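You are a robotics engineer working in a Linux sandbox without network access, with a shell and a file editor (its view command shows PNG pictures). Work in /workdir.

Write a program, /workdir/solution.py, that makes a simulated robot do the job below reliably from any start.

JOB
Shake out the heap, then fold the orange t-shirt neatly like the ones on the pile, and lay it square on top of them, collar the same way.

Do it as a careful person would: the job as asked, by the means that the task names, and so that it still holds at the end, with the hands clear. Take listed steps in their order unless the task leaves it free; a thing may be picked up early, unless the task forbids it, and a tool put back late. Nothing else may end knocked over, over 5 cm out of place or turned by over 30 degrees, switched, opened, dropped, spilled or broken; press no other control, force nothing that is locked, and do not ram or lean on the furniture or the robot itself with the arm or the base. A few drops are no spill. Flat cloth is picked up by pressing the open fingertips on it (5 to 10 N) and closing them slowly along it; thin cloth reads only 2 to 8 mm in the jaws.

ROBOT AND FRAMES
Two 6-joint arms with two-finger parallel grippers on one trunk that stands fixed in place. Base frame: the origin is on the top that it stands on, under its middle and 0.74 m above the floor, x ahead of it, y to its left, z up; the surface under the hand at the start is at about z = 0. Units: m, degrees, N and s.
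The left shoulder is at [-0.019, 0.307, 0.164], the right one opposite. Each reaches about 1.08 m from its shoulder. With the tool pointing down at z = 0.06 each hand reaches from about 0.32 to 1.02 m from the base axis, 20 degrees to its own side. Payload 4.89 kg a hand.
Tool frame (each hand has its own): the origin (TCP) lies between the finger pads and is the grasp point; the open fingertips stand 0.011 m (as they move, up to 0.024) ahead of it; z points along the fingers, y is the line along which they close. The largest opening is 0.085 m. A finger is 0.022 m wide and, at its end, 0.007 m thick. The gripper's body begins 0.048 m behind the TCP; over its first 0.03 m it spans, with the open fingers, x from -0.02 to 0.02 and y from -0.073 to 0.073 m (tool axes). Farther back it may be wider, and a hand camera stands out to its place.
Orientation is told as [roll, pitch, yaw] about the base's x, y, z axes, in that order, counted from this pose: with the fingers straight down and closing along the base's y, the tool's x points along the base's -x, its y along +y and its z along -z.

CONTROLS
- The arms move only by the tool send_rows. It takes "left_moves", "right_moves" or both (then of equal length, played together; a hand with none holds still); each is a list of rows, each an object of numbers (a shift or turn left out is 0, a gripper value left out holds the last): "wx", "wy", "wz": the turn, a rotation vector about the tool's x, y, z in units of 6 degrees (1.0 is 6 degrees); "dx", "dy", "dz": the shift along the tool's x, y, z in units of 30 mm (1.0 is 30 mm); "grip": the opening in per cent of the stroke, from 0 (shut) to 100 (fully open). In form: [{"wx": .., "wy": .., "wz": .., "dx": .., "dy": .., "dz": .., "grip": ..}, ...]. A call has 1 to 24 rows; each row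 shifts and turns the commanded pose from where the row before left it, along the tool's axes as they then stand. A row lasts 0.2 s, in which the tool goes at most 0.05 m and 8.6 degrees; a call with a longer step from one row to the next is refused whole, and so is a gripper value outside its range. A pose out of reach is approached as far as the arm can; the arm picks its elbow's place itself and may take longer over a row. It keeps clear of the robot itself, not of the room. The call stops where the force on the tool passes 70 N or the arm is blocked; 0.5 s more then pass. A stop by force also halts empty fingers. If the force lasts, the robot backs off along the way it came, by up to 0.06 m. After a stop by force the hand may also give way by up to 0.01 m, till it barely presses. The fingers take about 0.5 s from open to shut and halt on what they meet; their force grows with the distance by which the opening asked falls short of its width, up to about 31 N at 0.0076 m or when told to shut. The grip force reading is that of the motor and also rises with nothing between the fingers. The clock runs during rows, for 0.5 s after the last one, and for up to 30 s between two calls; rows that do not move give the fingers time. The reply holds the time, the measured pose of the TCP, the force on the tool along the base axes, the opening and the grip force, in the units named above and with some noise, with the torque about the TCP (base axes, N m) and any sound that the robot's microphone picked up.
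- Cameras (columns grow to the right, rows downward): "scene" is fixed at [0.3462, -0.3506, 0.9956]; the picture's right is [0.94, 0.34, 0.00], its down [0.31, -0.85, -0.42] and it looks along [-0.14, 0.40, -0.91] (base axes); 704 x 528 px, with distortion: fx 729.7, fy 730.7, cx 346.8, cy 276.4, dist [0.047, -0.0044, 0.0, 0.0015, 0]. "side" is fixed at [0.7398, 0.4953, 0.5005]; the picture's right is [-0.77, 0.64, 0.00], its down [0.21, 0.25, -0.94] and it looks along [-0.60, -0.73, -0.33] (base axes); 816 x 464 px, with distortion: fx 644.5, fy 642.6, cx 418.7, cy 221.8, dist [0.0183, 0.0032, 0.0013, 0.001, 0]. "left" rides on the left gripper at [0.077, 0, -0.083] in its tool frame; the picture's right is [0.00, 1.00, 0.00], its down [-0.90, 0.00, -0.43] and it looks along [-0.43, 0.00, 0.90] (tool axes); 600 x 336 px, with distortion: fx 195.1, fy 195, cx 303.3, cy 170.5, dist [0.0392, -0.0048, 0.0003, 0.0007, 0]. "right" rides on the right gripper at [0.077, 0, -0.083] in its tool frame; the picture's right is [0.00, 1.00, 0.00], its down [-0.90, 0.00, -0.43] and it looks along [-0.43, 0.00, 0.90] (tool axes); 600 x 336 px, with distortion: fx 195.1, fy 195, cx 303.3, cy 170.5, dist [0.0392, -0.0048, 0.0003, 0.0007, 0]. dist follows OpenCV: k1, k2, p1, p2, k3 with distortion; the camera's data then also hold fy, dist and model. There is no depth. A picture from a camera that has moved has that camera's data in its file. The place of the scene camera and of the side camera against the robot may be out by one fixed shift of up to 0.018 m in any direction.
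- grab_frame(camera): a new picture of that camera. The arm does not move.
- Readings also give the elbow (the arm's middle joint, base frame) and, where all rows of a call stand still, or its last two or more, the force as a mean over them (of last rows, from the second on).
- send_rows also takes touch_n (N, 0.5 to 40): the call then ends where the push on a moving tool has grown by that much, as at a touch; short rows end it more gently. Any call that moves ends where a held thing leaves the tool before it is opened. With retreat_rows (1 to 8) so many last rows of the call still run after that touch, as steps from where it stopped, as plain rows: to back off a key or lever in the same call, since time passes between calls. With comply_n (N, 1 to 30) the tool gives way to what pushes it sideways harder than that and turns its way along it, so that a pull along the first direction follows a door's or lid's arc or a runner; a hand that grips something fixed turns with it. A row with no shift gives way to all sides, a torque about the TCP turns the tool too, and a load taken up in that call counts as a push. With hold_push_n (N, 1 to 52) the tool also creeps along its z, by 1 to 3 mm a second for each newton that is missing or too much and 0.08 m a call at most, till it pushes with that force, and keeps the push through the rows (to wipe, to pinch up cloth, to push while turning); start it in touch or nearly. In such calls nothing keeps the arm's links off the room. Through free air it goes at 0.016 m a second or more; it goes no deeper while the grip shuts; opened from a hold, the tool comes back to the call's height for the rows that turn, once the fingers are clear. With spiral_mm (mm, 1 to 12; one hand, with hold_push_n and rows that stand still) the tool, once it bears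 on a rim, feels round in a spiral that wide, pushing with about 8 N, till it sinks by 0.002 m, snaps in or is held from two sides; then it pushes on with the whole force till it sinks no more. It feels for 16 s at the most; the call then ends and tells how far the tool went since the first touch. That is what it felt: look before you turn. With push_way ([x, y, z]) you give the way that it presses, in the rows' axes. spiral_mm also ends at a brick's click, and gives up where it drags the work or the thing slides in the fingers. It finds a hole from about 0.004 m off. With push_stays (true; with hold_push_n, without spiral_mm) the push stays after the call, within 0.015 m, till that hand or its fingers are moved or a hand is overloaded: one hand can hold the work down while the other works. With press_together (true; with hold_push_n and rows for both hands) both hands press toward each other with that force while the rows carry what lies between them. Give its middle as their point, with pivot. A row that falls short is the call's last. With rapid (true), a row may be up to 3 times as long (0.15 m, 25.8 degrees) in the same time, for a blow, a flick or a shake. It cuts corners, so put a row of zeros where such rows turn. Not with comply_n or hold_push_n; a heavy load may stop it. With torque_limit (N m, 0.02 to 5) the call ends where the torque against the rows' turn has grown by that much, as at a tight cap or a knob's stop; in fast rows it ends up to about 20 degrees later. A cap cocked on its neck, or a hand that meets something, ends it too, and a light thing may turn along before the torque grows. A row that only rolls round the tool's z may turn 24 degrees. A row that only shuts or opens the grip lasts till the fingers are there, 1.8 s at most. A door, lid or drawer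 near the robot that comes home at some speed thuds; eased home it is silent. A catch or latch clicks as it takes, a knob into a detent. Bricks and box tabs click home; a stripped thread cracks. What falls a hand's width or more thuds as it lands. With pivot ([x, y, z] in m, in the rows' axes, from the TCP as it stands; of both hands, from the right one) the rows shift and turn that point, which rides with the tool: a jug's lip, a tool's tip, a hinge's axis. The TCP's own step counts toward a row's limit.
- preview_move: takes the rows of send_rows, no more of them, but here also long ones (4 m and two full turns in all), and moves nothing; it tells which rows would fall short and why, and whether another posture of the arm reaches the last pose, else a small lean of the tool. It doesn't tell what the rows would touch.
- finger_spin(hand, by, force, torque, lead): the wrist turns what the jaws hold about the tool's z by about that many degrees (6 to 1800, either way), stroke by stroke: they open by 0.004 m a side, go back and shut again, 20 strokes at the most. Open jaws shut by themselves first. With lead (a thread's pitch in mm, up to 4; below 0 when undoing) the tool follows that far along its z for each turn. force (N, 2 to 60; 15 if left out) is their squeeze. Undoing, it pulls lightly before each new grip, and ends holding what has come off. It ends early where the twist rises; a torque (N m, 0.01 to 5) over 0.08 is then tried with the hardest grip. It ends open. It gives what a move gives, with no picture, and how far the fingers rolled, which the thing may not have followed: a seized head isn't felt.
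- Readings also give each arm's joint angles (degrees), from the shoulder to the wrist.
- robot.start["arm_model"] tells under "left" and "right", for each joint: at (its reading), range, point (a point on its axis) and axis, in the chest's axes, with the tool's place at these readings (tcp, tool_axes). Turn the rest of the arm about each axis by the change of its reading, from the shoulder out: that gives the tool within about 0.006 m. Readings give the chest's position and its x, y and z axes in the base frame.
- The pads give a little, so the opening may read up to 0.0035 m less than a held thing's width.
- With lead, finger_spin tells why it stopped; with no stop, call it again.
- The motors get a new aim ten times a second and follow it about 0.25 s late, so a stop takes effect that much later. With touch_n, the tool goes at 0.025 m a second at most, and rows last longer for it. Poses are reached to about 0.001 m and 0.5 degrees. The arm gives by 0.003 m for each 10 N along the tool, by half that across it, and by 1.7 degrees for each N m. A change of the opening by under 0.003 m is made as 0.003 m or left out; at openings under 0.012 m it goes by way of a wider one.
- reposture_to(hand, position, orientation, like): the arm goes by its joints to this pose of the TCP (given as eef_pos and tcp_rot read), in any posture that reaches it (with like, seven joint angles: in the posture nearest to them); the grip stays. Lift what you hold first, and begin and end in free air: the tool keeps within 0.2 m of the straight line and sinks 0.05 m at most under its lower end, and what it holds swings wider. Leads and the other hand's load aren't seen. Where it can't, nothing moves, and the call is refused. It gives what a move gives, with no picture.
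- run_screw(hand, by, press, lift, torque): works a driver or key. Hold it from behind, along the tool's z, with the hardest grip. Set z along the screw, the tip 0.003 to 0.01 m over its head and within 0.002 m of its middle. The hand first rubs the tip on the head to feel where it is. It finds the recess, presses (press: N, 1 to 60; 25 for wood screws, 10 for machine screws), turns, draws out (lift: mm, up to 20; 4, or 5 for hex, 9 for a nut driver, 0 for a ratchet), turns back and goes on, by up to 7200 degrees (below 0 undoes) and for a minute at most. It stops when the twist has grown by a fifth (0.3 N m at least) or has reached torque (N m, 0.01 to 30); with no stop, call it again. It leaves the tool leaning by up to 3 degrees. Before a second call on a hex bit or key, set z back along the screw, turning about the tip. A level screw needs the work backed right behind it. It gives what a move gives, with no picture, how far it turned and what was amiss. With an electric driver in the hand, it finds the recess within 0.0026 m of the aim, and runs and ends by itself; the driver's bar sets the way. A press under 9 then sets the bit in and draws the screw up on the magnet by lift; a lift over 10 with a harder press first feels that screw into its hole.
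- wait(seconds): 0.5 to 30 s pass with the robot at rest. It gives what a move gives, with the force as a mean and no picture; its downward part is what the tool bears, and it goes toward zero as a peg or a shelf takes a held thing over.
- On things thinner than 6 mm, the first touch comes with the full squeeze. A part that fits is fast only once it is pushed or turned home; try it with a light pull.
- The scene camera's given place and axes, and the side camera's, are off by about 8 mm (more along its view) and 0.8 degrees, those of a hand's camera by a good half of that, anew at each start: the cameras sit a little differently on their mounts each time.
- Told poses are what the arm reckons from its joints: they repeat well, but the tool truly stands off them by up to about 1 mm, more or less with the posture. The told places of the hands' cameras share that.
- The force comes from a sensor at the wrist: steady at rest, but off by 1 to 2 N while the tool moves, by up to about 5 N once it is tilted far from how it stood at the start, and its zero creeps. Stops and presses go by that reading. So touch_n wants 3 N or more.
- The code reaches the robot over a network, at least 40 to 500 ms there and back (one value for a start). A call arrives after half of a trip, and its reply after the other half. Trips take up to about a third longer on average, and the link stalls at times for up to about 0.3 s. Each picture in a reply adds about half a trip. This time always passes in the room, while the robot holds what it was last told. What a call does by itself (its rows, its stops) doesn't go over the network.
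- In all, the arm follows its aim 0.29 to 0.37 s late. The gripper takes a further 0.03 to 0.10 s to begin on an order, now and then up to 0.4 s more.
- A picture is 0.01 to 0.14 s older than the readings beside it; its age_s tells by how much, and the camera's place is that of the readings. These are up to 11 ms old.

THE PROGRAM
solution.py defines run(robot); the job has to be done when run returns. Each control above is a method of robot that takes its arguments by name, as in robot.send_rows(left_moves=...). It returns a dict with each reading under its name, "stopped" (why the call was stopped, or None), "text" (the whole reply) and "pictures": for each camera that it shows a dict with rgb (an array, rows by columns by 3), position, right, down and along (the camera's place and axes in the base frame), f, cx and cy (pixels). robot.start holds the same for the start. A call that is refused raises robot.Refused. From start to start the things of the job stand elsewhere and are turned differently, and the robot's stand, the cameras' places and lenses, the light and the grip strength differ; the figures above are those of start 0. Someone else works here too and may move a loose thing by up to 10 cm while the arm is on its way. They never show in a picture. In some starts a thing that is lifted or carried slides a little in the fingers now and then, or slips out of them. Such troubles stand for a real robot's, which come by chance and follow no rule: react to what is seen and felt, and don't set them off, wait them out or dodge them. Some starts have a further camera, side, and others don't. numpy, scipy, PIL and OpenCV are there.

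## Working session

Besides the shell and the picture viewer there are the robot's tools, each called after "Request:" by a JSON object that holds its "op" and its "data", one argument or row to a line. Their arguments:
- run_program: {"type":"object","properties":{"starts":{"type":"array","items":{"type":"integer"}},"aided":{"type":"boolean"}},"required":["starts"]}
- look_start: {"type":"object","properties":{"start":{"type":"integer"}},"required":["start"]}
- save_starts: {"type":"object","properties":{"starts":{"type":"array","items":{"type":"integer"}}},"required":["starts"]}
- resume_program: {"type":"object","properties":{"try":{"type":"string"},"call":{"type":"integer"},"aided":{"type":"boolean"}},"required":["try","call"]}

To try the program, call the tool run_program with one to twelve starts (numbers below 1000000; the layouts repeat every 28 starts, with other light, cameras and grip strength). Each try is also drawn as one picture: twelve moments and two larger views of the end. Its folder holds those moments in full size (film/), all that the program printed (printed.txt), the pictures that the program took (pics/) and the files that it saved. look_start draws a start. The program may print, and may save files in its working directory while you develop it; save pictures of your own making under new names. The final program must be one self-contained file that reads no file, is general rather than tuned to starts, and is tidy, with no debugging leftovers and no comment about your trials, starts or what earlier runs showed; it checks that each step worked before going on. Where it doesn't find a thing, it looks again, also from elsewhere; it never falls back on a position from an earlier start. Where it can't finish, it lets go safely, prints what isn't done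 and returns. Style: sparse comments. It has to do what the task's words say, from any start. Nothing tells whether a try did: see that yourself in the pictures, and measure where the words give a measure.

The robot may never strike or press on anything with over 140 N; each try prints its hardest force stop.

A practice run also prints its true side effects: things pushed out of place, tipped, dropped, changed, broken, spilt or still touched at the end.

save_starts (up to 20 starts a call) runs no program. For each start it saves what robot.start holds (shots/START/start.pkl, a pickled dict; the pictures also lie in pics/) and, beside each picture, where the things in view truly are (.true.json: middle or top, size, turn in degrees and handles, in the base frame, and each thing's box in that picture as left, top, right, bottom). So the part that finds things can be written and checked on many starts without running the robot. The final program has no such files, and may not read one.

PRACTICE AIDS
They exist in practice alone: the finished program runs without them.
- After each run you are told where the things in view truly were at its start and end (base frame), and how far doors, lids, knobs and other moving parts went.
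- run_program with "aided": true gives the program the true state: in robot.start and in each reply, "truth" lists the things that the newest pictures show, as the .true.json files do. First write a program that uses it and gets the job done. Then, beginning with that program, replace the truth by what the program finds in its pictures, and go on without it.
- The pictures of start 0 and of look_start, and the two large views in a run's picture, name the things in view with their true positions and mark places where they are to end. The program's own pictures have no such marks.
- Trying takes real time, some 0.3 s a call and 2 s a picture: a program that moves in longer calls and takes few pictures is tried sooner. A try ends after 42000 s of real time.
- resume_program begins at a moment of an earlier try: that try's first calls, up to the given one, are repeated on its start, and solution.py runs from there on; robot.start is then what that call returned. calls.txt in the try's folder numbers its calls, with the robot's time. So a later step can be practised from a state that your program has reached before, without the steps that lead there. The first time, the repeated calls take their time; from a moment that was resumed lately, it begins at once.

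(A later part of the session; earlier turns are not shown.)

View /workdir/v/a.jpg

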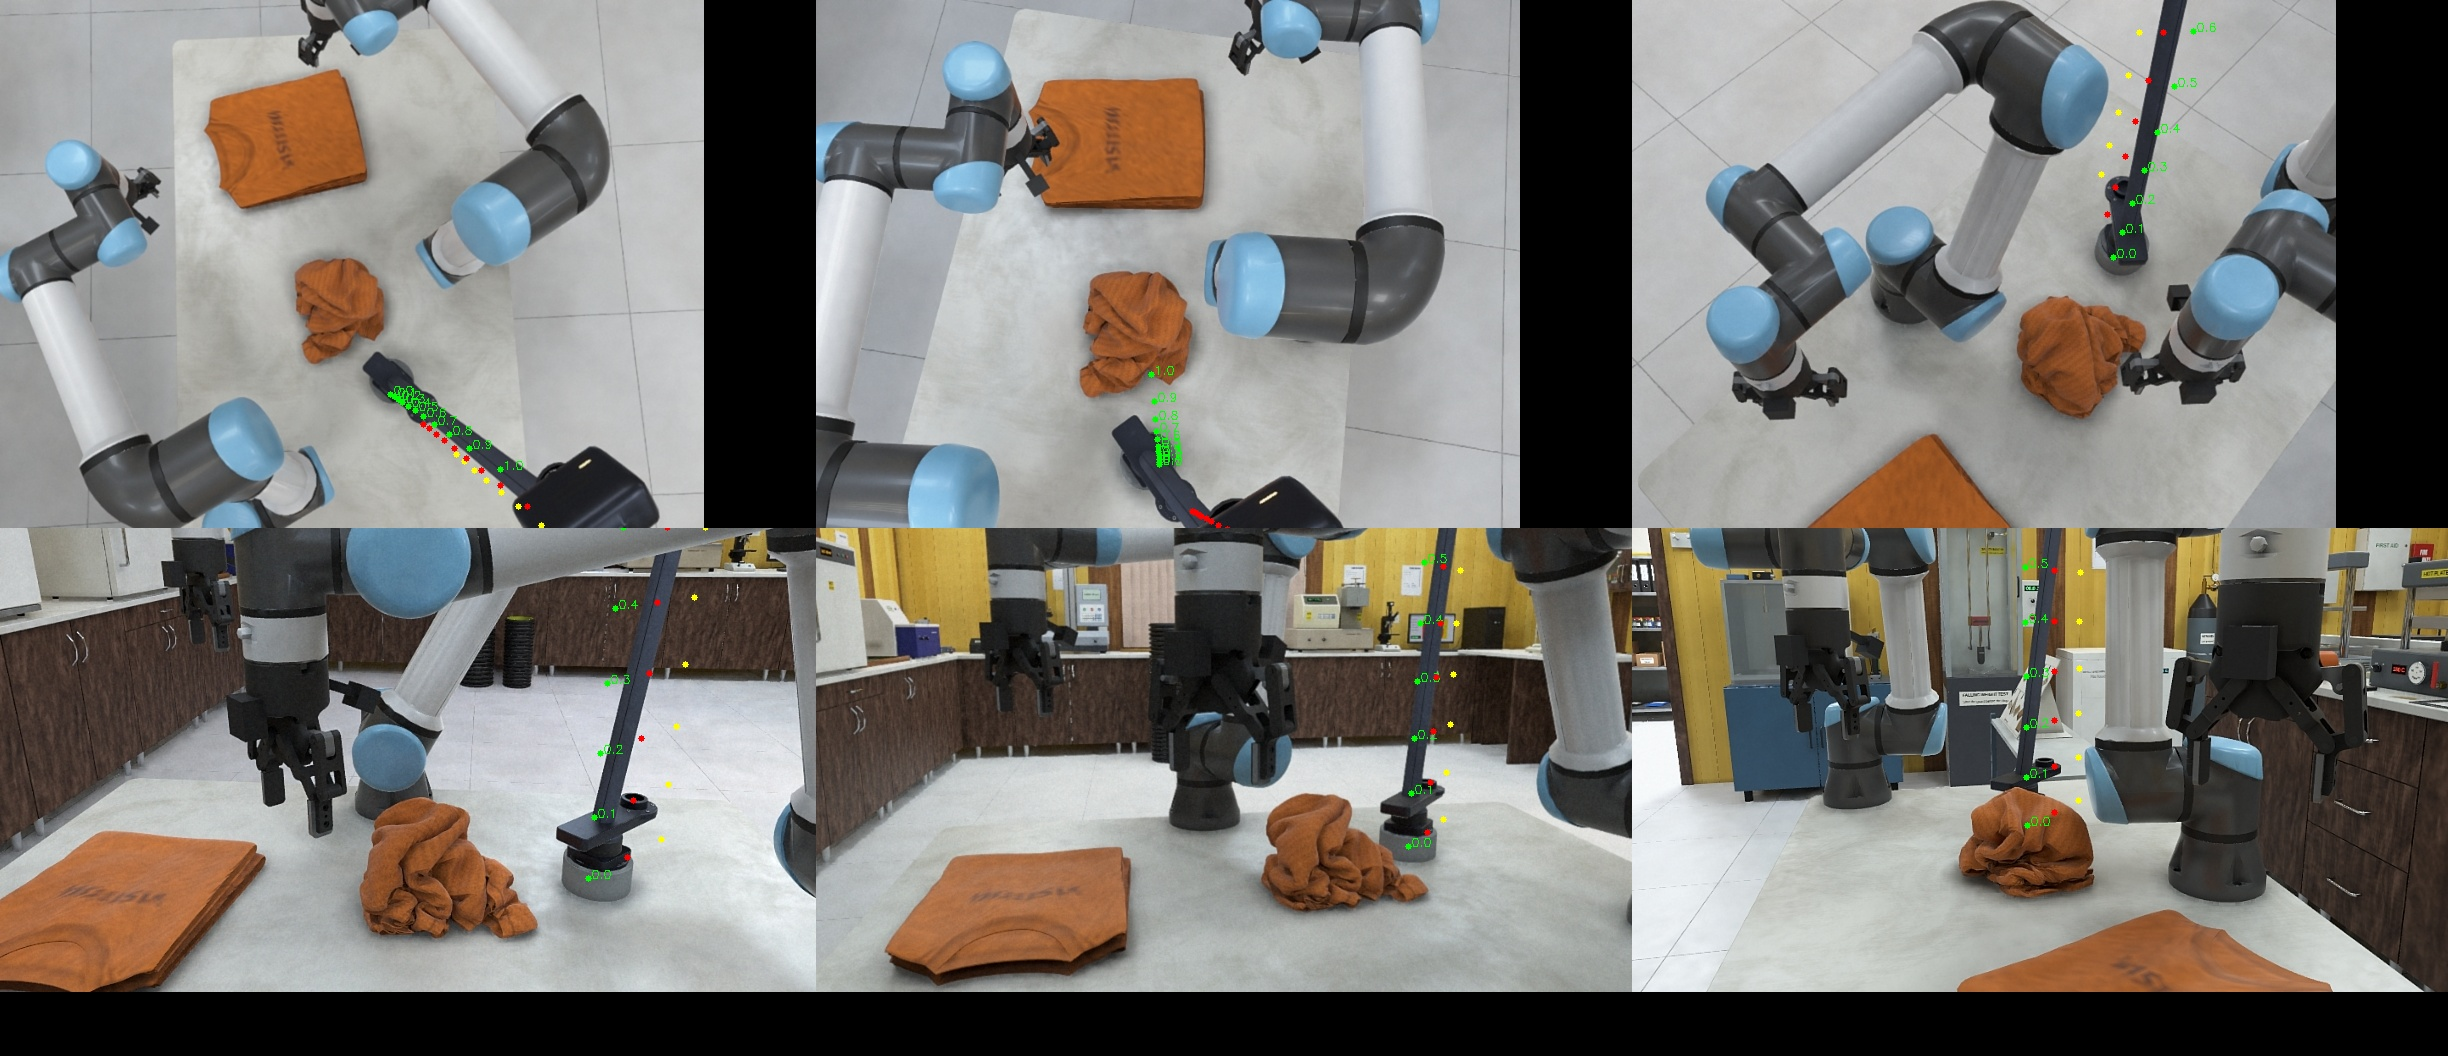

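```bash
cd /workdir; cat > dev/p_kin.py <<'E'
import numpy as np
import cv2
from scipy import ndimage, optimize
from scipy.spatial.transform import Rotation

HANDS = ("left", "right")
OTHER = {"left": "right", "right": "left"}
UP = np.array([0.0, 0.0, 1.0])
TOOL_DOWN = np.diag([-1.0, 1.0, -1.0])


class Failed(Exception):
    """A step did not work out."""


def unit(v):
    v = np.asarray(v, float)
    return v / max(np.linalg.norm(v), 1e-9)


def at(xy, z=0.0):
    return np.array([xy[0], xy[1], z], float)


def heading(degrees):
    return np.array([np.cos(np.radians(degrees)), np.sin(np.radians(degrees)), 0.0])


def spin(axis, degrees):
    return Rotation.from_rotvec(unit(axis) * np.radians(degrees)).as_matrix()


def turn_between(a, b):
    return np.degrees(np.arccos(np.clip((np.trace(a.T @ b) - 1) / 2, -1, 1)))


def tool(fingers, jaw):
    """Tool axes with the fingers along one direction, closing along the other."""
    z = unit(fingers)
    y = unit(jaw - z * (z @ jaw))
    return np.column_stack([np.cross(y, z), y, z])


def blend(a, b, t):
    turn = Rotation.from_matrix(a[1].T @ b[1]).as_rotvec()
    return a[0] + (b[0] - a[0]) * t, a[1] @ Rotation.from_rotvec(turn * t).as_matrix()


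# ---------------------------------------------------------------- kinematics

def gaps(a, b):
    """Distances between two lists of capsules (start, end, radius)."""
    p, d = a[:, None, :3], (a[:, 3:6] - a[:, :3])[:, None]
    q, e = b[None, :, :3], (b[:, 3:6] - b[:, :3])[None]
    r = p - q
    dd, ee, de = (d * d).sum(2) + 1e-9, (e * e).sum(2) + 1e-9, (d * e).sum(2)
    dr, er = (d * r).sum(2), (e * r).sum(2)
    s = np.clip((de * er - dr * ee) / (dd * ee - de * de + 1e-12), 0, 1)
    t = np.clip((de * s + er) / ee, 0, 1)
    s = np.clip((de * t - dr) / dd, 0, 1)
    return np.linalg.norm(r + d * s[..., None] - e * t[..., None], axis=2) - a[:, None, 6] - b[None, :, 6]


def capsules(*items):
    return np.array([[*a, *b, r] for a, b, r in items], float).reshape(-1, 7)


MAST = capsules(((0, 0, 0), (0, 0, 0.04), 0.05), ((0.045, 0, 0.08), (-0.1, 0, 0.08), 0.035),
                ((-0.01, 0, 0.1), (-0.2, 0, 1.0), 0.03), ((-0.19, -0.04, 1.0), (-0.19, 0.04, 1.0), 0.07))


class Arm:
    UPPER, FORE, OFFSET, WRIST, HAND = 0.425, 0.392, 0.134, 0.1, 0.242

    def __init__(self, model, chest):
        self.base = np.array(model["point"][0]) + chest
        self.side = np.sign(self.base[1])
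        self.low, self.high = np.delete(np.array(model["range"], float), 2, 0).T

    def _plane(self, pan):
        out = heading(-self.side * pan)
        return out, self.side * np.array([out[1], -out[0], 0.0])

    def chain(self, q):
        out, inward = self._plane(q[0])
        angles = np.radians([q[1], q[1] + q[2], q[1] + q[2] - q[3] + 90, q[1] + q[2] - q[3] + 180])
        upper, fore, link, normal = np.outer(np.sin(angles), out) + np.outer(np.cos(angles), UP)
        elbow = self.base + 0.007 * inward + self.UPPER * upper
        wrist1 = elbow + self.FORE * fore
        wrist2 = wrist1 + (self.OFFSET - 0.007) * inward
        wrist3 = wrist2 + self.WRIST * link
        bend, roll = np.radians(q[4]), np.radians(q[5])
        z = normal * np.sin(bend) + inward * np.cos(bend)
        across = inward * np.sin(bend) - normal * np.cos(bend)
        x = -link * np.cos(roll) + across * np.sin(roll)
        y = self.side * (link * np.sin(roll) + across * np.cos(roll)) * -1
        return inward, link, elbow, wrist1, wrist2, wrist3, wrist3 + self.HAND * z, np.column_stack([x, y, z])

    def pose(self, q):
        return self.chain(q)[-2:]

    def solve(self, p, axes, margin=3.0):
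        """Joint angles with the elbow up, or None."""
        z = axes[:, 2]
        centre = p - self.HAND * z - self.base
        radius = np.hypot(centre[0], centre[1])
        if radius < self.OFFSET + 0.03:
            return None
        pan = -self.side * np.degrees(np.arctan2(centre[1], centre[0])) - np.degrees(np.arcsin(self.OFFSET / radius))
        out, inward = self._plane(pan)
        bend = np.degrees(np.arccos(np.clip(z @ inward, -1, 1)))
        if not 14 < bend < 166:
            return None
        slope = np.arctan2(z @ out, z[2]) % (2 * np.pi) - np.pi / 2
        link = np.sin(slope) * out + np.cos(slope) * UP
        r, h = centre @ out - self.WRIST * np.sin(slope), centre[2] - self.WRIST * np.cos(slope)
        c = (r * r + h * h - self.UPPER ** 2 - self.FORE ** 2) / (2 * self.UPPER * self.FORE)
        if abs(c) > 0.985:
            return None
        elbow = np.arccos(c)
        lift = np.arctan2(r, h) - np.arctan2(self.FORE * np.sin(elbow), self.UPPER + self.FORE * c)
        across = unit(inward - z * (z @ inward))
        roll = np.arctan2(axes[:, 0] @ across, -axes[:, 0] @ link)
        q = np.array([pan, *np.degrees([lift, elbow, lift + elbow - slope + np.pi / 2]), bend, np.degrees(roll)])
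        return q if np.all(q > self.low + margin) and np.all(q < self.high - margin) else None

    def body(self, q, opening=0.085):
        inward, link, elbow, wrist1, wrist2, wrist3, p, axes = self.chain(q)
        x, y, z = axes.T
        spread = (0.015 + 0.4 * opening) * y
        return capsules(
            (at(self.base, 0.0), at(self.base, 0.17), 0.072),
            (self.base, self.base + 0.15 * inward, 0.064),
            (self.base + 0.138 * inward, elbow + 0.131 * inward, 0.056),
            (elbow + 0.14 * inward, elbow, 0.064),
            (elbow, wrist1, 0.045),
            (wrist1 - 0.01 * inward, wrist2, 0.046),
            (wrist2 - 0.015 * link, wrist3, 0.046),
            (wrist3 - 0.015 * z, p - 0.11 * z, 0.048),
            (p + 0.088 * x - 0.1 * z, p + 0.03 * x - 0.12 * z, 0.025),
            (p - 0.06 * z + spread, p - 0.06 * z - spread, 0.026),
            (p + opening / 2 * y, p - opening / 2 * y, 0.012))

    def room(self, q, opening=0.085, things=MAST, floor=0.0):
        """Least clearance of this arm from itself, the table and the given capsules."""
        body = self.body(q, opening)
        own = min(gaps(body[:3], body[5:]).min(), gaps(body[3:5], body[7:]).min() + 0.02)
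        table = (np.minimum(body[3:10, 2], body[3:10, 5]) - body[3:10, 6]).min() - floor
        return min(own, gaps(body[2:], things).min(), table + 0.015)
E
cat > dev/t1.py <<'E'
import pickle,time
exec(open('dev/p_kin.py').read())
s=pickle.load(open('shots/0/start.pkl','rb'))
for h in HANDS:
    m=s['arm_model'][h]; A=Arm(m,np.array(s['chest position']))
    q0=np.array(m['at'])
    for k in range(4):
        q=q0+np.random.randn(7)*25*(k>0); q[2]=0
        p=np.array(m['tcp']); R=np.array(m['tool_axes']).T
        for j in range(6,-1,-1):
            if j==2: continue
            T=spin(m['axis'][j],q[j]-q0[j]); c=np.array(m['point'][j]); p=c+T@(p-c); R=T@R
        p=p+s['chest position']
        p2,R2=A.pose(np.delete(q,2)); 
        print(h,np.round(p-p2,4),turn_between(R,R2).round(2),np.linalg.det(R2).round(3),A.solve(p2,R2)-np.delete(q,2) if A.solve(p2,R2) is not None else None,A.room(np.delete(q,2)))
t=time.time()
for i in range(1000): A.solve(p2,R2)
print(time.time()-t); t=time.time()
for i in range(1000): A.room(np.delete(q,2))
print(time.time()-t)
E
python3 dev/t1.py
```

```text
left [-0.0001 -0.      0.0001] 0.0 1.0 [ 0.00000000e+00 -8.88178420e-15  2.84217094e-14  1.42108547e-14
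  0.00000000e+00  0.00000000e+00] 0.08864467052359808
left [-0.     -0.      0.0001] 0.0 1.0 [ 0.00000000e+00  3.55271368e-15  0.00000000e+00  1.42108547e-14
 -1.42108547e-14  0.00000000e+00] -0.04638163246494592
left [ 0.     -0.      0.0001] 0.0 1.0 [-3.55271368e-15  1.42108547e-14  0.00000000e+00  0.00000000e+00
  0.00000000e+00  1.42108547e-14] -0.17580663472549668
left [-0.0001 -0.      0.0001] 0.0 1.0 [ 3.55271368e-15  0.00000000e+00  0.00000000e+00 -2.84217094e-14
  0.00000000e+00  9.54791801e-15] 0.08803612199252785
right [ 0. -0.  0.] 0.0 1.0 [ 1.42108547e-14  7.10542736e-15 -2.84217094e-14 -2.84217094e-14
  0.00000000e+00  1.42108547e-14] 0.08864467204334324
right [0.     0.0001 0.    ] 0.0 1.0 [ 7.10542736e-15  1.06581410e-14  1.42108547e-14  2.84217094e-14
 -1.42108547e-14  2.84217094e-14] 0.07945092981210404
right [0.     0.     0.0001] 0.0 1.0 None -0.0005960382074742532
right [-0.0001 -0.      0.    ] 0.0 1.0 [-7.10542736e-15 -3.19744231e-14  2.84217094e-14  1.42108547e-14
  0.00000000e+00 -7.10542736e-15] 0.02229660469609444
0.033512115478515625
0.1653275489807129
```

```bash
cd /workdir; cat > dev/p_rig.py <<'E'


# -------------------------------------------------------------------- motion

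class Rig:
    """Both arms: checked paths are queued as poses and sent as rows."""

    def __init__(self, robot):
        self.robot = robot
        chest = np.array(robot.start["chest position"])
        self.arm = {h: Arm(robot.start["arm_model"][h], chest) for h in HANDS}
        self.queue, self.rapid = [], False
        self.things = MAST
        self.random = np.random.default_rng(0)
        self._read(robot.start)
        self.grip = {h: 100.0 * min(self.opening(h) / 0.085, 1) for h in HANDS}

    def _read(self, reply):
        self.reply = reply
        self.pose = {h: (np.array(reply[h + "_eef_pos"], float),
                         Rotation.from_euler("xyz", reply[h + "_tcp_rot"], degrees=True).as_matrix() @ TOOL_DOWN)
                     for h in HANDS}
        self.sent = dict(self.pose)
        self.q = {h: np.delete(np.array(reply[h + "_joint angles"], float), 2) for h in HANDS}

    def opening(self, hand):
        return self.reply[hand + "_opening"]

    def force(self, hand):
        return np.array(self.reply[hand + "_wrist_force"], float)

    def place(self, hand):
        return self.pose[hand][0].copy()

    def room(self, q, moving=HANDS, extra=None):
        things = self.things if extra is None else np.vstack([self.things, extra])
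        width = {h: self.grip[h] * 0.00085 for h in HANDS}
        between = gaps(*(self.arm[h].body(q[h], width[h]) for h in HANDS)).min()
        return min(between, *(self.arm[h].room(q[h], width[h], things) for h in moving))

    def joints(self, poses, least=0.005):
        """Joint angles of both arms for these poses, or None where out of reach or too tight."""
        q = dict(self.q)
        for h, pose in poses.items():
            q[h] = self.arm[h].solve(*pose)
            if q[h] is None:
                return None
        return q if self.room(q, tuple(poses)) > least else None

    def _push(self, steps, rapid):
        if rapid != self.rapid:
            self.send()
        self.rapid = rapid
        for poses, q in steps:
            self.pose, self.q = {**self.pose, **poses}, q
            self.queue.append({h: (*pose, self.grip[h]) for h, pose in poses.items()})

    def send(self, **options):
        """Play what is queued; tells why it stopped early, if it did."""
        queue, self.queue = self.queue, []
        calls = -(-len(queue) // 24)
        for k in range(calls):
            chunk = queue[k * len(queue) // calls:(k + 1) * len(queue) // calls]
            moves = {}
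            for h in HANDS:
                if not any(h in step for step in chunk):
                    continue
                p, axes = self.sent[h]
                moves[h + "_moves"] = rows = []
                for step in chunk:
                    row = {"dx": 0.0}
                    if h in step:
                        shift = axes.T @ (step[h][0] - p) / 0.03
                        turn = Rotation.from_matrix(axes.T @ step[h][1]).as_rotvec(degrees=True) / 6
                        p, axes, grip = step[h]
                        row = dict(zip(("dx", "dy", "dz", "wx", "wy", "wz", "grip"), map(float, (*shift, *turn, grip))))
                    rows.append(row)
            if self.rapid:
                options["rapid"] = True
            self._read(self.robot.send_rows(**moves, **options))
            if self.reply["stopped"]:
                return self.reply["stopped"]
        return None

    @staticmethod
    def _spaced(samples, step, turn):
        """Pick evenly spaced samples (poses, joints) so that no row is too long."""
        cost = [max(max(np.linalg.norm(b[0][h][0] - a[0][h][0]) / step, turn_between(a[0][h][1], b[0][h][1]) / turn,
                        np.abs(b[1][h] - a[1][h]).max() / (turn + 8)) for h in b[0])
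                for a, b in zip(samples, samples[1:])]
        total = np.concatenate([[0], np.cumsum(np.maximum(cost, 1e-6))])
        count = max(int(np.ceil(total[-1] - 1e-6)), 1)
        picked = []
        for place in np.interp(np.linspace(0, total[-1], count + 1)[1:], total, np.arange(len(total))):
            k = min(int(place), len(samples) - 2)
            a, b, t = samples[k], samples[k + 1], place - k
            picked.append(({h: blend(a[0][h], b[0][h], t) for h in b[0]}, {h: a[1][h] + t * (b[1][h] - a[1][h]) for h in HANDS}))
        return picked

    def trace(self, waypoints, start=None, least=0.005):
        """Samples along straight lines through the waypoints ({hand: pose}), or None."""
        here = start or {h: self.pose[h] for h in waypoints[0]}
        samples = [(here, self.q if start is None else self.joints(start, least))]
        if samples[0][1] is None:
            return None
        least = min(least, self.room(samples[0][1], tuple(here)) - 0.002)
        for goal in waypoints:
            count = 1 + int(max(np.linalg.norm(goal[h][0] - here[h][0]) / 0.03 + turn_between(goal[h][1], here[h][1]) / 8 for h in goal))
            for k in range(1, count + 1):
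                poses = {h: blend(here[h], goal[h], k / count) for h in goal}
                q = self.joints(poses, least)
                if q is None or max(np.abs(q[h] - samples[-1][1][h]).max() for h in HANDS) > 45:
                    return None
                samples.append((poses, q))
            here = goal
        return samples

    def glide(self, *waypoints, speed=0.24):
        samples = self.trace(waypoints)
        if samples is None:
            raise Failed("no clear path")
        rapid = speed > 0.245
        self._push(self._spaced(samples, speed * 0.2, 20 if rapid else 8.2), rapid)

    def travel(self, goals, avoid=None, speed=0.5):
        """Move in joint space round all obstacles to the given poses."""
        end = self.joints(goals)
        if end is None:
            raise Failed("pose out of reach")
        moving = tuple(goals)

        def room(q):
            return min(self.room(q, moving, avoid), *(self.arm[h].pose(q[h])[0][2] - 0.04 for h in moving))

        least = min(0.03, room(self.q) - 0.004, room(end) - 0.004)

        def leg(a, b):
            count = 2 + int(max(np.abs(b[h] - a[h]).max() for h in moving) / 3)
            path = [{h: a[h] + (b[h] - a[h]) * k / count for h in HANDS} for k in range(1, count + 1)]
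            return path if all(room(q) > least for q in path[count // 2::-1] + path[count // 2:]) else None

        path = leg(self.q, end)
        for attempt in range(600):
            if path:
                break
            via = [dict(self.q), dict(self.q)]
            for h in moving:
                detour = self.random.normal(size=6) * (8 + attempt / 12) * np.array([1, 1, 1, 1, 0.5, 0.5])
                for q, t in zip(via, np.sort(self.random.uniform(0, 1, 2))):
                    q[h] = np.clip(self.q[h] + t * (end[h] - self.q[h]) + detour, self.arm[h].low + 5, self.arm[h].high - 5)
                    q[h][2], q[h][4] = max(q[h][2], 22), np.clip(q[h][4], 20, 160)
            if all(room(q) > least for q in via):
                first = leg(self.q, via[0])
                last = first and leg(via[1], end)
                middle = last and leg(*via)
                path = middle and first + middle + last
        if not path:
            raise Failed("no way round")
        samples = [({h: self.arm[h].pose(q[h]) for h in moving}, q) for q in [self.q] + path]
        samples[0], samples[-1] = ({h: self.pose[h] for h in moving}, self.q), (goals, end)
        rapid = speed > 0.245
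        self._push(self._spaced(samples, speed * 0.2, 20 if rapid else 8.2), rapid)

    def pause(self, rows, hands=HANDS):
        self._push([({h: self.pose[h] for h in hands}, self.q)] * rows, self.rapid)

    def look(self, camera):
        self.send()
        return self.robot.grab_frame(camera=camera)["pictures"][camera]

    def lean(self, hand, p, axes, least=0.0):
        """Tilt these tool axes away from the arm's base just enough to reach p."""
        arm = self.arm[hand]
        out = unit(at(p - arm.base))
        hinge = np.cross(out, UP)

        def spare(tilt):
            z = spin(hinge, tilt) @ axes[:, 2]
            centre = p - arm.HAND * z - arm.base
            r = np.sqrt(max(centre[0] ** 2 + centre[1] ** 2 - arm.OFFSET ** 2, 0))
            slope = np.arctan2(z @ out, z[2]) % (2 * np.pi) - np.pi / 2
            return 0.77 - np.hypot(r - arm.WRIST * np.sin(slope), centre[2] - arm.WRIST * np.cos(slope))

        tilts = np.arange(least, 140, 5.0)
        spares = np.array([spare(t) for t in tilts])
        k = int(np.argmax(np.minimum(spares, 0)))
        tilt = tilts[k] - (5 * spares[k] / (spares[k] - spares[k - 1]) if k and spares[k] > 0 else 0)
        return p, spin(hinge, tilt) @ axes
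E
cat > dev/dbg.py <<'E'

import time as _time, sys as _sys
class Spy:
    def __init__(s,r): s.r=r; s.start=r.start; s.Refused=r.Refused; s.t0=_time.time(); s.n=0; s.last=r.start; s.tr=None; s._truth(r.start,False)
    def _truth(s,q,show=True):
        for t in q.get('truth') or []:
            if t['name'].startswith('orange'):
                s.tr=t
                if show: print('      T',t['own_corners'],t['neck'],'open',t['lies_open'],'top',t['top_z'])
    def __getattr__(s,name):
        def f(**kw):
            q=getattr(s.r,name)(**kw); s.n+=1
            if 'time_s' in q:
                s.last=q
                n=len(kw.get('left_moves') or kw.get('right_moves') or [])
                print('%3d %s%d%s t=%.1f r=%.0f'%(s.n,name[:4],n,''.join(' '+k[:5] for k in kw if 'moves' not in k),q['time_s'],_time.time()-s.t0),q['stopped'] or '',*['|%s %.3f %.3f %.3f F%.1f,%.1f,%.1f o%.1f'%(h[0],*q[h+'_eef_pos'],*q[h+'_wrist_force'],1000*q[h+'_opening']) for h in HANDS],flush=True)
                ex=[l for l in q['text'].split('\n') if not l.startswith(('time_s','left','right','chest'))]
                if ex: print('      X',ex)
                s._truth(q,False)
            else:
                print('%3d %s %s'%(s.n,name,kw.get('camera','')),flush=True); s._truth(q,kw.get('camera') in HANDS)
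            return q
        return f
def layout(robot):
    p=robot.start['pictures']['scene']['position']
    return SCENES.get((round(float(p[0]),3),round(float(p[1]),3)))
E
python3 - <<'E' >> dev/dbg.py
import pickle
d={}
for i in range(28):
    p=pickle.load(open(f'/workdir/shots/{i}/start.pkl','rb'))['pictures']['scene']['position']
    d[(round(float(p[0]),3),round(float(p[1]),3))]=i
print('SCENES=',d)
E
cat > dev/mock.py <<'E'
import pickle,sys,numpy as np
from scipy.spatial.transform import Rotation
class Mock:
    class Refused(Exception): pass
    def __init__(s,i,G):
        s.start=pickle.load(open(f'/workdir/shots/{i}/start.pkl','rb')); s.G=G
        import json
        s.start['truth']=json.load(open(f'/workdir/shots/{i}/pics/000_scene.true.json'))['things']
        s.arm={h:G['Arm'](s.start['arm_model'][h],np.array(s.start['chest position'])) for h in G['HANDS']}
        s.st=dict(s.start); s.st['text']=''
        s.hook=None
    def pose(s,h): return np.array(s.st[h+'_eef_pos']),Rotation.from_euler('xyz',s.st[h+'_tcp_rot'],degrees=True).as_matrix()@np.diag([-1.,1,-1])
    def send_rows(s,**kw):
        st=dict(s.st); k=3 if kw.get('rapid') else 1
        for h in ('left','right'):
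            rows=kw.get(h+'_moves')
            if not rows: continue
            assert len(rows)<=24
            n=len(rows); p,R=s.pose(h)
            for r in rows:
                d=np.array([r.get(a,0) for a in('dx','dy','dz')])*.03; w=np.array([r.get(a,0) for a in('wx','wy','wz')])*6
                assert np.linalg.norm(d)<=.05*k and np.linalg.norm(w)<=8.6*k,(h,d,w,k)
                p=p+R@d; R=R@Rotation.from_rotvec(w,degrees=True).as_matrix()
                q=s.arm[h].solve(p,R,0); assert q is not None,(h,p)
                if 'grip' in r:
                    assert 0<=r['grip']<=100
                    st[h+'_opening']=max(r['grip']*.00085,.004)
            st[h+'_eef_pos']=list(p); st[h+'_tcp_rot']=list(Rotation.from_matrix(R@np.diag([-1.,1,-1])).as_euler('xyz',degrees=True)); st[h+'_joint angles']=list(np.insert(q,2,0))
        st['time_s']+=n*.2+.9; s.st=st
        if s.hook: s.hook(s)
        return s.st
    def wait(s,seconds):
        s.st=dict(s.st); s.st['time_s']+=seconds+.4; return s.st
    def grab_frame(s,camera):
        s.st['time_s']+=.6
        p=dict(s.start['pictures'][camera])
        if camera in('left','right'):
            c,R=s.pose(camera); p['position']=c+R@[.077,0,-.083]; p['right']=R@[0,1,0]; p['down']=R@[-.903,0,-.4295]; p['along']=R@[-.4295,0,.903]
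        return {'pictures':{camera:p},'truth':s.st['truth']}
if __name__=='__main__':
    G={}; exec(compile(open('/workdir/solution.py').read(),'solution.py','exec'),G)
    for i in sys.argv[1:]: G['run'](Mock(int(i),G))
E
cat > dev/e2.py <<'E'

def down(yaw): return spin(UP,yaw)@TOOL_DOWN
def radial(rig,h,p): 
    d=p-rig.arm[h].base; return np.degrees(np.arctan2(d[1],d[0]))
def hold(rig,h,p,least=0): 
    p=np.array(p,float); return rig.lean(h,p,down(radial(rig,h,p)),least)
def carry(rig,goals,speed=.24,n=8,least=0):
    a={h:rig.place(h) for h in goals}
    rig.glide(*[{h:hold(rig,h,a[h]+(np.array(g)-a[h])*k/n,least) for h,g in goals.items()} for k in range(1,n+1)],speed=speed)
def setgrip(rig,h,v,n=3):
    rig.grip[h]=v; rig.pause(n,(h,))
def pts(robot): return np.array(robot.tr['own_corners']+[robot.tr['neck']])
SPOT=np.array([.42,-.0,0])
def run(robot):
    L=layout(robot); robot=Spy(robot); rig=Rig(robot); print('layout',L)
    c=np.array(robot.tr['centre']); P=pts(robot)
    g={1:at(c+[.03,-.02,0],.115),24:at(P[2],.02),2:at(P[4],.02),5:at(c+[.07,0,0],.07)}[L]
    h,o='left','right'
    rig.travel({h:hold(rig,h,at(g,.2))}); rig.glide({h:hold(rig,h,g)}); rig.send()
    setgrip(rig,h,0); rig.send()
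    for rnd in range(2):
        carry(rig,{h:at(SPOT,1.0)},speed=.4)
        p=rig.place(h)
        for k in range(2): rig.glide({h:hold(rig,h,p-[0,0,.14])},{h:hold(rig,h,p)},speed=.72)
        view=SPOT+heading(radial(rig,o,SPOT)+180+25*rig.arm[o].side*-1)*.0
        view=np.array([.62,.42*rig.arm[o].side,.42]); d=unit(at(SPOT-view))
        rig.travel({o:(view,tool(d-.45*UP,np.cross(UP,d)))},avoid=capsules((at(SPOT),at(SPOT,.9),.12)))
        rig.look(o); rig.look('side')
        P=pts(robot); k=np.argmin(P[:,2]); t=P[k].copy(); print('lowest',k,t)
        if MOCK: t=at(SPOT,.15)
        d=heading(radial(rig,o,t)); R=tool(d-.8*UP,np.cross(UP,d)); t[2]+=.015
        av=capsules((at(SPOT,t[2]+.1),at(SPOT,.9),.08))
        rig.travel({o:(t-.13*d,R)},avoid=av); rig.look(o)
        if not MOCK: t=pts(robot)[k]+[0,0,.015]
        rig.glide({o:(t+.005*d,R)}); setgrip(rig,o,0); rig.look(o)
        dist=np.linalg.norm(rig.place(o)-rig.place(h)); print('dist',dist)
        s=rig.arm[o].side
        rig.glide({o:hold(rig,o,rig.place(o)+[.03,.08*s,.1])})
        w=dist/2-.04 if rnd else .15
        carry(rig,{o:[.45,s*w,.6],h:[.45,-s*w,.6]},speed=.3)
        rig.look('side')
        if rnd==0:
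            setgrip(rig,h,100); rig.send(); carry(rig,{h:[.5,-s*.5,.6]},speed=.4); h,o=o,h
    rig.send()
    for k in range(4):
        w+=.02; carry(rig,{o:[.45,s*w,.6],h:[.45,-s*w,.6]},n=1); rig.pause(2); rig.send()
        if abs(rig.force(o)[1]-rig.force(h)[1])>7: break
    for c in ('left','right','side','scene'): rig.look(c)
E
cat > dev/mk.sh <<'E'
#!/bin/bash
# mk.sh exp [mock starts]
cd /workdir; e=$1; shift
cat dev/p_kin.py dev/p_rig.py $(ls dev/p_see.py 2>/dev/null) dev/dbg.py > solution.py; echo "MOCK=__import__('os').environ.get('MOCK')" >> solution.py; cat dev/$e.py >> solution.py
[ $# -gt 0 ] && MOCK=1 python3 dev/mock.py "$@"
exit 0
E
chmod +x dev/mk.sh; dev/mk.sh e2 1 | cut -c1-150;  dev/mk.sh e2 24 2 5 | tail -5
```

```text
layout 1
  1 send4 rapid t=1.7 r=0  |l 0.250 -0.143 0.200 F0.0,0.0,0.0 o85.0 |r 0.391 -0.524 0.274 F0.0,0.0,0.0 o85.2
      X ['']
  2 send2 t=3.0 r=0  |l 0.250 -0.143 0.115 F0.0,0.0,0.0 o85.0 |r 0.391 -0.524 0.274 F0.0,0.0,0.0 o85.2
      X ['']
  3 send3 t=4.5 r=0  |l 0.250 -0.143 0.115 F0.0,0.0,0.0 o4.0 |r 0.391 -0.524 0.274 F0.0,0.0,0.0 o85.2
      X ['']
  4 send13 rapid t=8.0 r=0  |l 0.420 -0.000 0.930 F0.0,0.0,0.0 o4.0 |r 0.391 -0.524 0.274 F0.0,0.0,0.0 o85.2
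      X ['']
  5 send14 rapid t=11.7 r=0  |l 0.420 0.000 1.000 F0.0,0.0,0.0 o4.0 |r 0.620 -0.420 0.420 F0.0,0.0,0.0 o85.0
      X ['']
  6 grab_frame right
      T [[0.28, -0.051, 0.004], [0.225, -0.144, 0.002], [0.188, 0.022, 0.012], [0.311, -0.116, 0.001]] [0.12, -0.178, 0.005] open 0.12 top 0.144
  7 grab_frame side
lowest 3 [ 0.311 -0.116  0.001]
  8 send7 rapid t=15.2 r=0  |l 0.420 0.000 1.000 F0.0,0.0,0.0 o4.0 |r 0.335 -0.099 0.165 F0.0,0.0,0.0 o85.0
      X ['']
  9 grab_frame right
      T [[0.28, -0.051, 0.004], [0.225, -0.144, 0.002], [0.188, 0.022, 0.012], [0.311, -0.116, 0.001]] [0.12, -0.178, 0.005] open 0.12 top 0.144
 10 send6 t=17.9 r=0  |l 0.420 0.000 1.000 F0.0,0.0,0.0 o4.0 |r 0.423 0.004 0.165 F0.0,0.0,0.0 o4.0
      X ['']
 11 grab_frame right
      T [[0.28, -0.051, 0.004], [0.225, -0.144, 0.002], [0.188, 0.022, 0.012], [0.311, -0.116, 0.001]] [0.12, -0.178, 0.005] open 0.12 top 0.144
dist 0.8350149699256894
 12 send7 t=20.8 r=0  |l 0.420 0.000 1.000 F0.0,0.0,0.0 o4.0 |r 0.453 -0.076 0.265 F0.0,0.0,0.0 o4.0
      X ['']
 13 send8 rapid t=23.3 r=0  |l 0.450 0.150 0.600 F0.0,0.0,0.0 o4.0 |r 0.450 -0.150 0.600 F0.0,0.0,0.0 o4.0
      X ['']
 14 grab_frame side
 15 send3 rapid t=25.4 r=0  |l 0.450 0.150 0.600 F0.0,0.0,0.0 o85.0 |r 0.450 -0.150 0.600 F0.0,0.0,0.0 o4.0
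      X ['']
 16 send13 rapid t=28.9 r=0  |l 0.500 0.500 0.600 F0.0,0.0,0.0 o85.0 |r 0.420 -0.000 0.860 F0.0,0.0,0.0 o4.0
      X ['']
 17 send14 rapid t=32.6 r=0  |l 0.620 0.420 0.420 F0.0,0.0,0.0 o85.0 |r 0.420 -0.000 1.000 F0.0,0.0,0.0 o4.0
      X ['']
 18 grab_frame left
      T [[0.28, -0.051, 0.004], [0.225, -0.144, 0.002], [0.188, 0.022, 0.012], [0.311, -0.116, 0.001]] [0.12, -0.178, 0.005] open 0.12 top 0.144
 19 grab_frame side
lowest 3 [ 0.311 -0.116  0.001]
 20 send7 rapid t=36.1 r=0  |l 0.335 0.099 0.165 F0.0,0.0,0.0 o85.0 |r 0.420 -0.000 1.000 F0.0,0.0,0.0 o4.0
      X ['']
 21 grab_frame left
      T [[0.28, -0.051, 0.004], [0.225, -0.144, 0.002], [0.188, 0.022, 0.012], [0.311, -0.116, 0.001]] [0.12, -0.178, 0.005] open 0.12 top 0.144
 22 send6 t=38.8 r=0  |l 0.423 -0.004 0.165 F0.0,0.0,0.0 o4.0 |r 0.420 -0.000 1.000 F0.0,0.0,0.0 o4.0
      X ['']
 23 grab_frame left
      T [[0.28, -0.051, 0.004], [0.225, -0.144, 0.002], [0.188, 0.022, 0.012], [0.311, -0.116, 0.001]] [0.12, -0.178, 0.005] open 0.12 top 0.144
dist 0.8350149699256894
 24 send7 t=41.7 r=0  |l 0.453 0.076 0.265 F0.0,0.0,0.0 o4.0 |r 0.420 -0.000 1.000 F0.0,0.0,0.0 o4.0
      X ['']
 25 send10 rapid t=44.6 r=0  |l 0.450 0.378 0.600 F0.0,0.0,0.0 o4.0 |r 0.450 -0.378 0.600 F0.0,0.0,0.0 o4.0
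      X ['']
 26 grab_frame side
 27 send3 t=46.7 r=0  |l 0.450 0.398 0.600 F0.0,0.0,0.0 o4.0 |r 0.450 -0.398 0.600 F0.0,0.0,0.0 o4.0
      X ['']
 28 send3 t=48.2 r=0  |l 0.450 0.418 0.600 F0.0,0.0,0.0 o4.0 |r 0.450 -0.418 0.600 F0.0,0.0,0.0 o4.0
      X ['']
 29 send3 t=49.7 r=0  |l 0.450 0.438 0.600 F0.0,0.0,0.0 o4.0 |r 0.450 -0.438 0.600 F0.0,0.0,0.0 o4.0
      X ['']
 30 send3 t=51.2 r=0  |l 0.450 0.458 0.600 F0.0,0.0,0.0 o4.0 |r 0.450 -0.458 0.600 F0.0,0.0,0.0 o4.0
      X ['']
 31 grab_frame left
      T [[0.28, -0.051, 0.004], [0.225, -0.144, 0.002], [0.188, 0.022, 0.012], [0.311, -0.116, 0.001]] [0.12, -0.178, 0.005] open 0.12 top 0.144
 32 grab_frame right
      T [[0.28, -0.051, 0.004], [0.225, -0.144, 0.002], [0.188, 0.022, 0.012], [0.311, -0.116, 0.001]] [0.12, -0.178, 0.005] open 0.12 top 0.144
 33 grab_frame side
 34 grab_frame scene
      T [[0.28, -0.051, 0.004], [0.225, -0.144, 0.002], [0.188, 0.022, 0.012], [0.311, -0.116, 0.001]] [0.12, -0.178, 0.005] open 0.12 top 0.144
 32 grab_frame right
      T [[0.28, -0.051, 0.004], [0.225, -0.144, 0.002], [0.188, 0.022, 0.012], [0.311, -0.116, 0.001]] [0.12, -0.178, 0.005] open 0.12 top 0.144
 33 grab_frame side
 34 grab_frame scene
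```

```bash
cd /workdir; sed -i "s/if not l.startswith(('time_s'/if l and not l.startswith(('time_s'/" dev/dbg.py; dev/mk.sh e2 24 2 5 2>&1 | grep -E "Error|Failed|layout"
```

```text
layout 24
layout 2
layout 5
```

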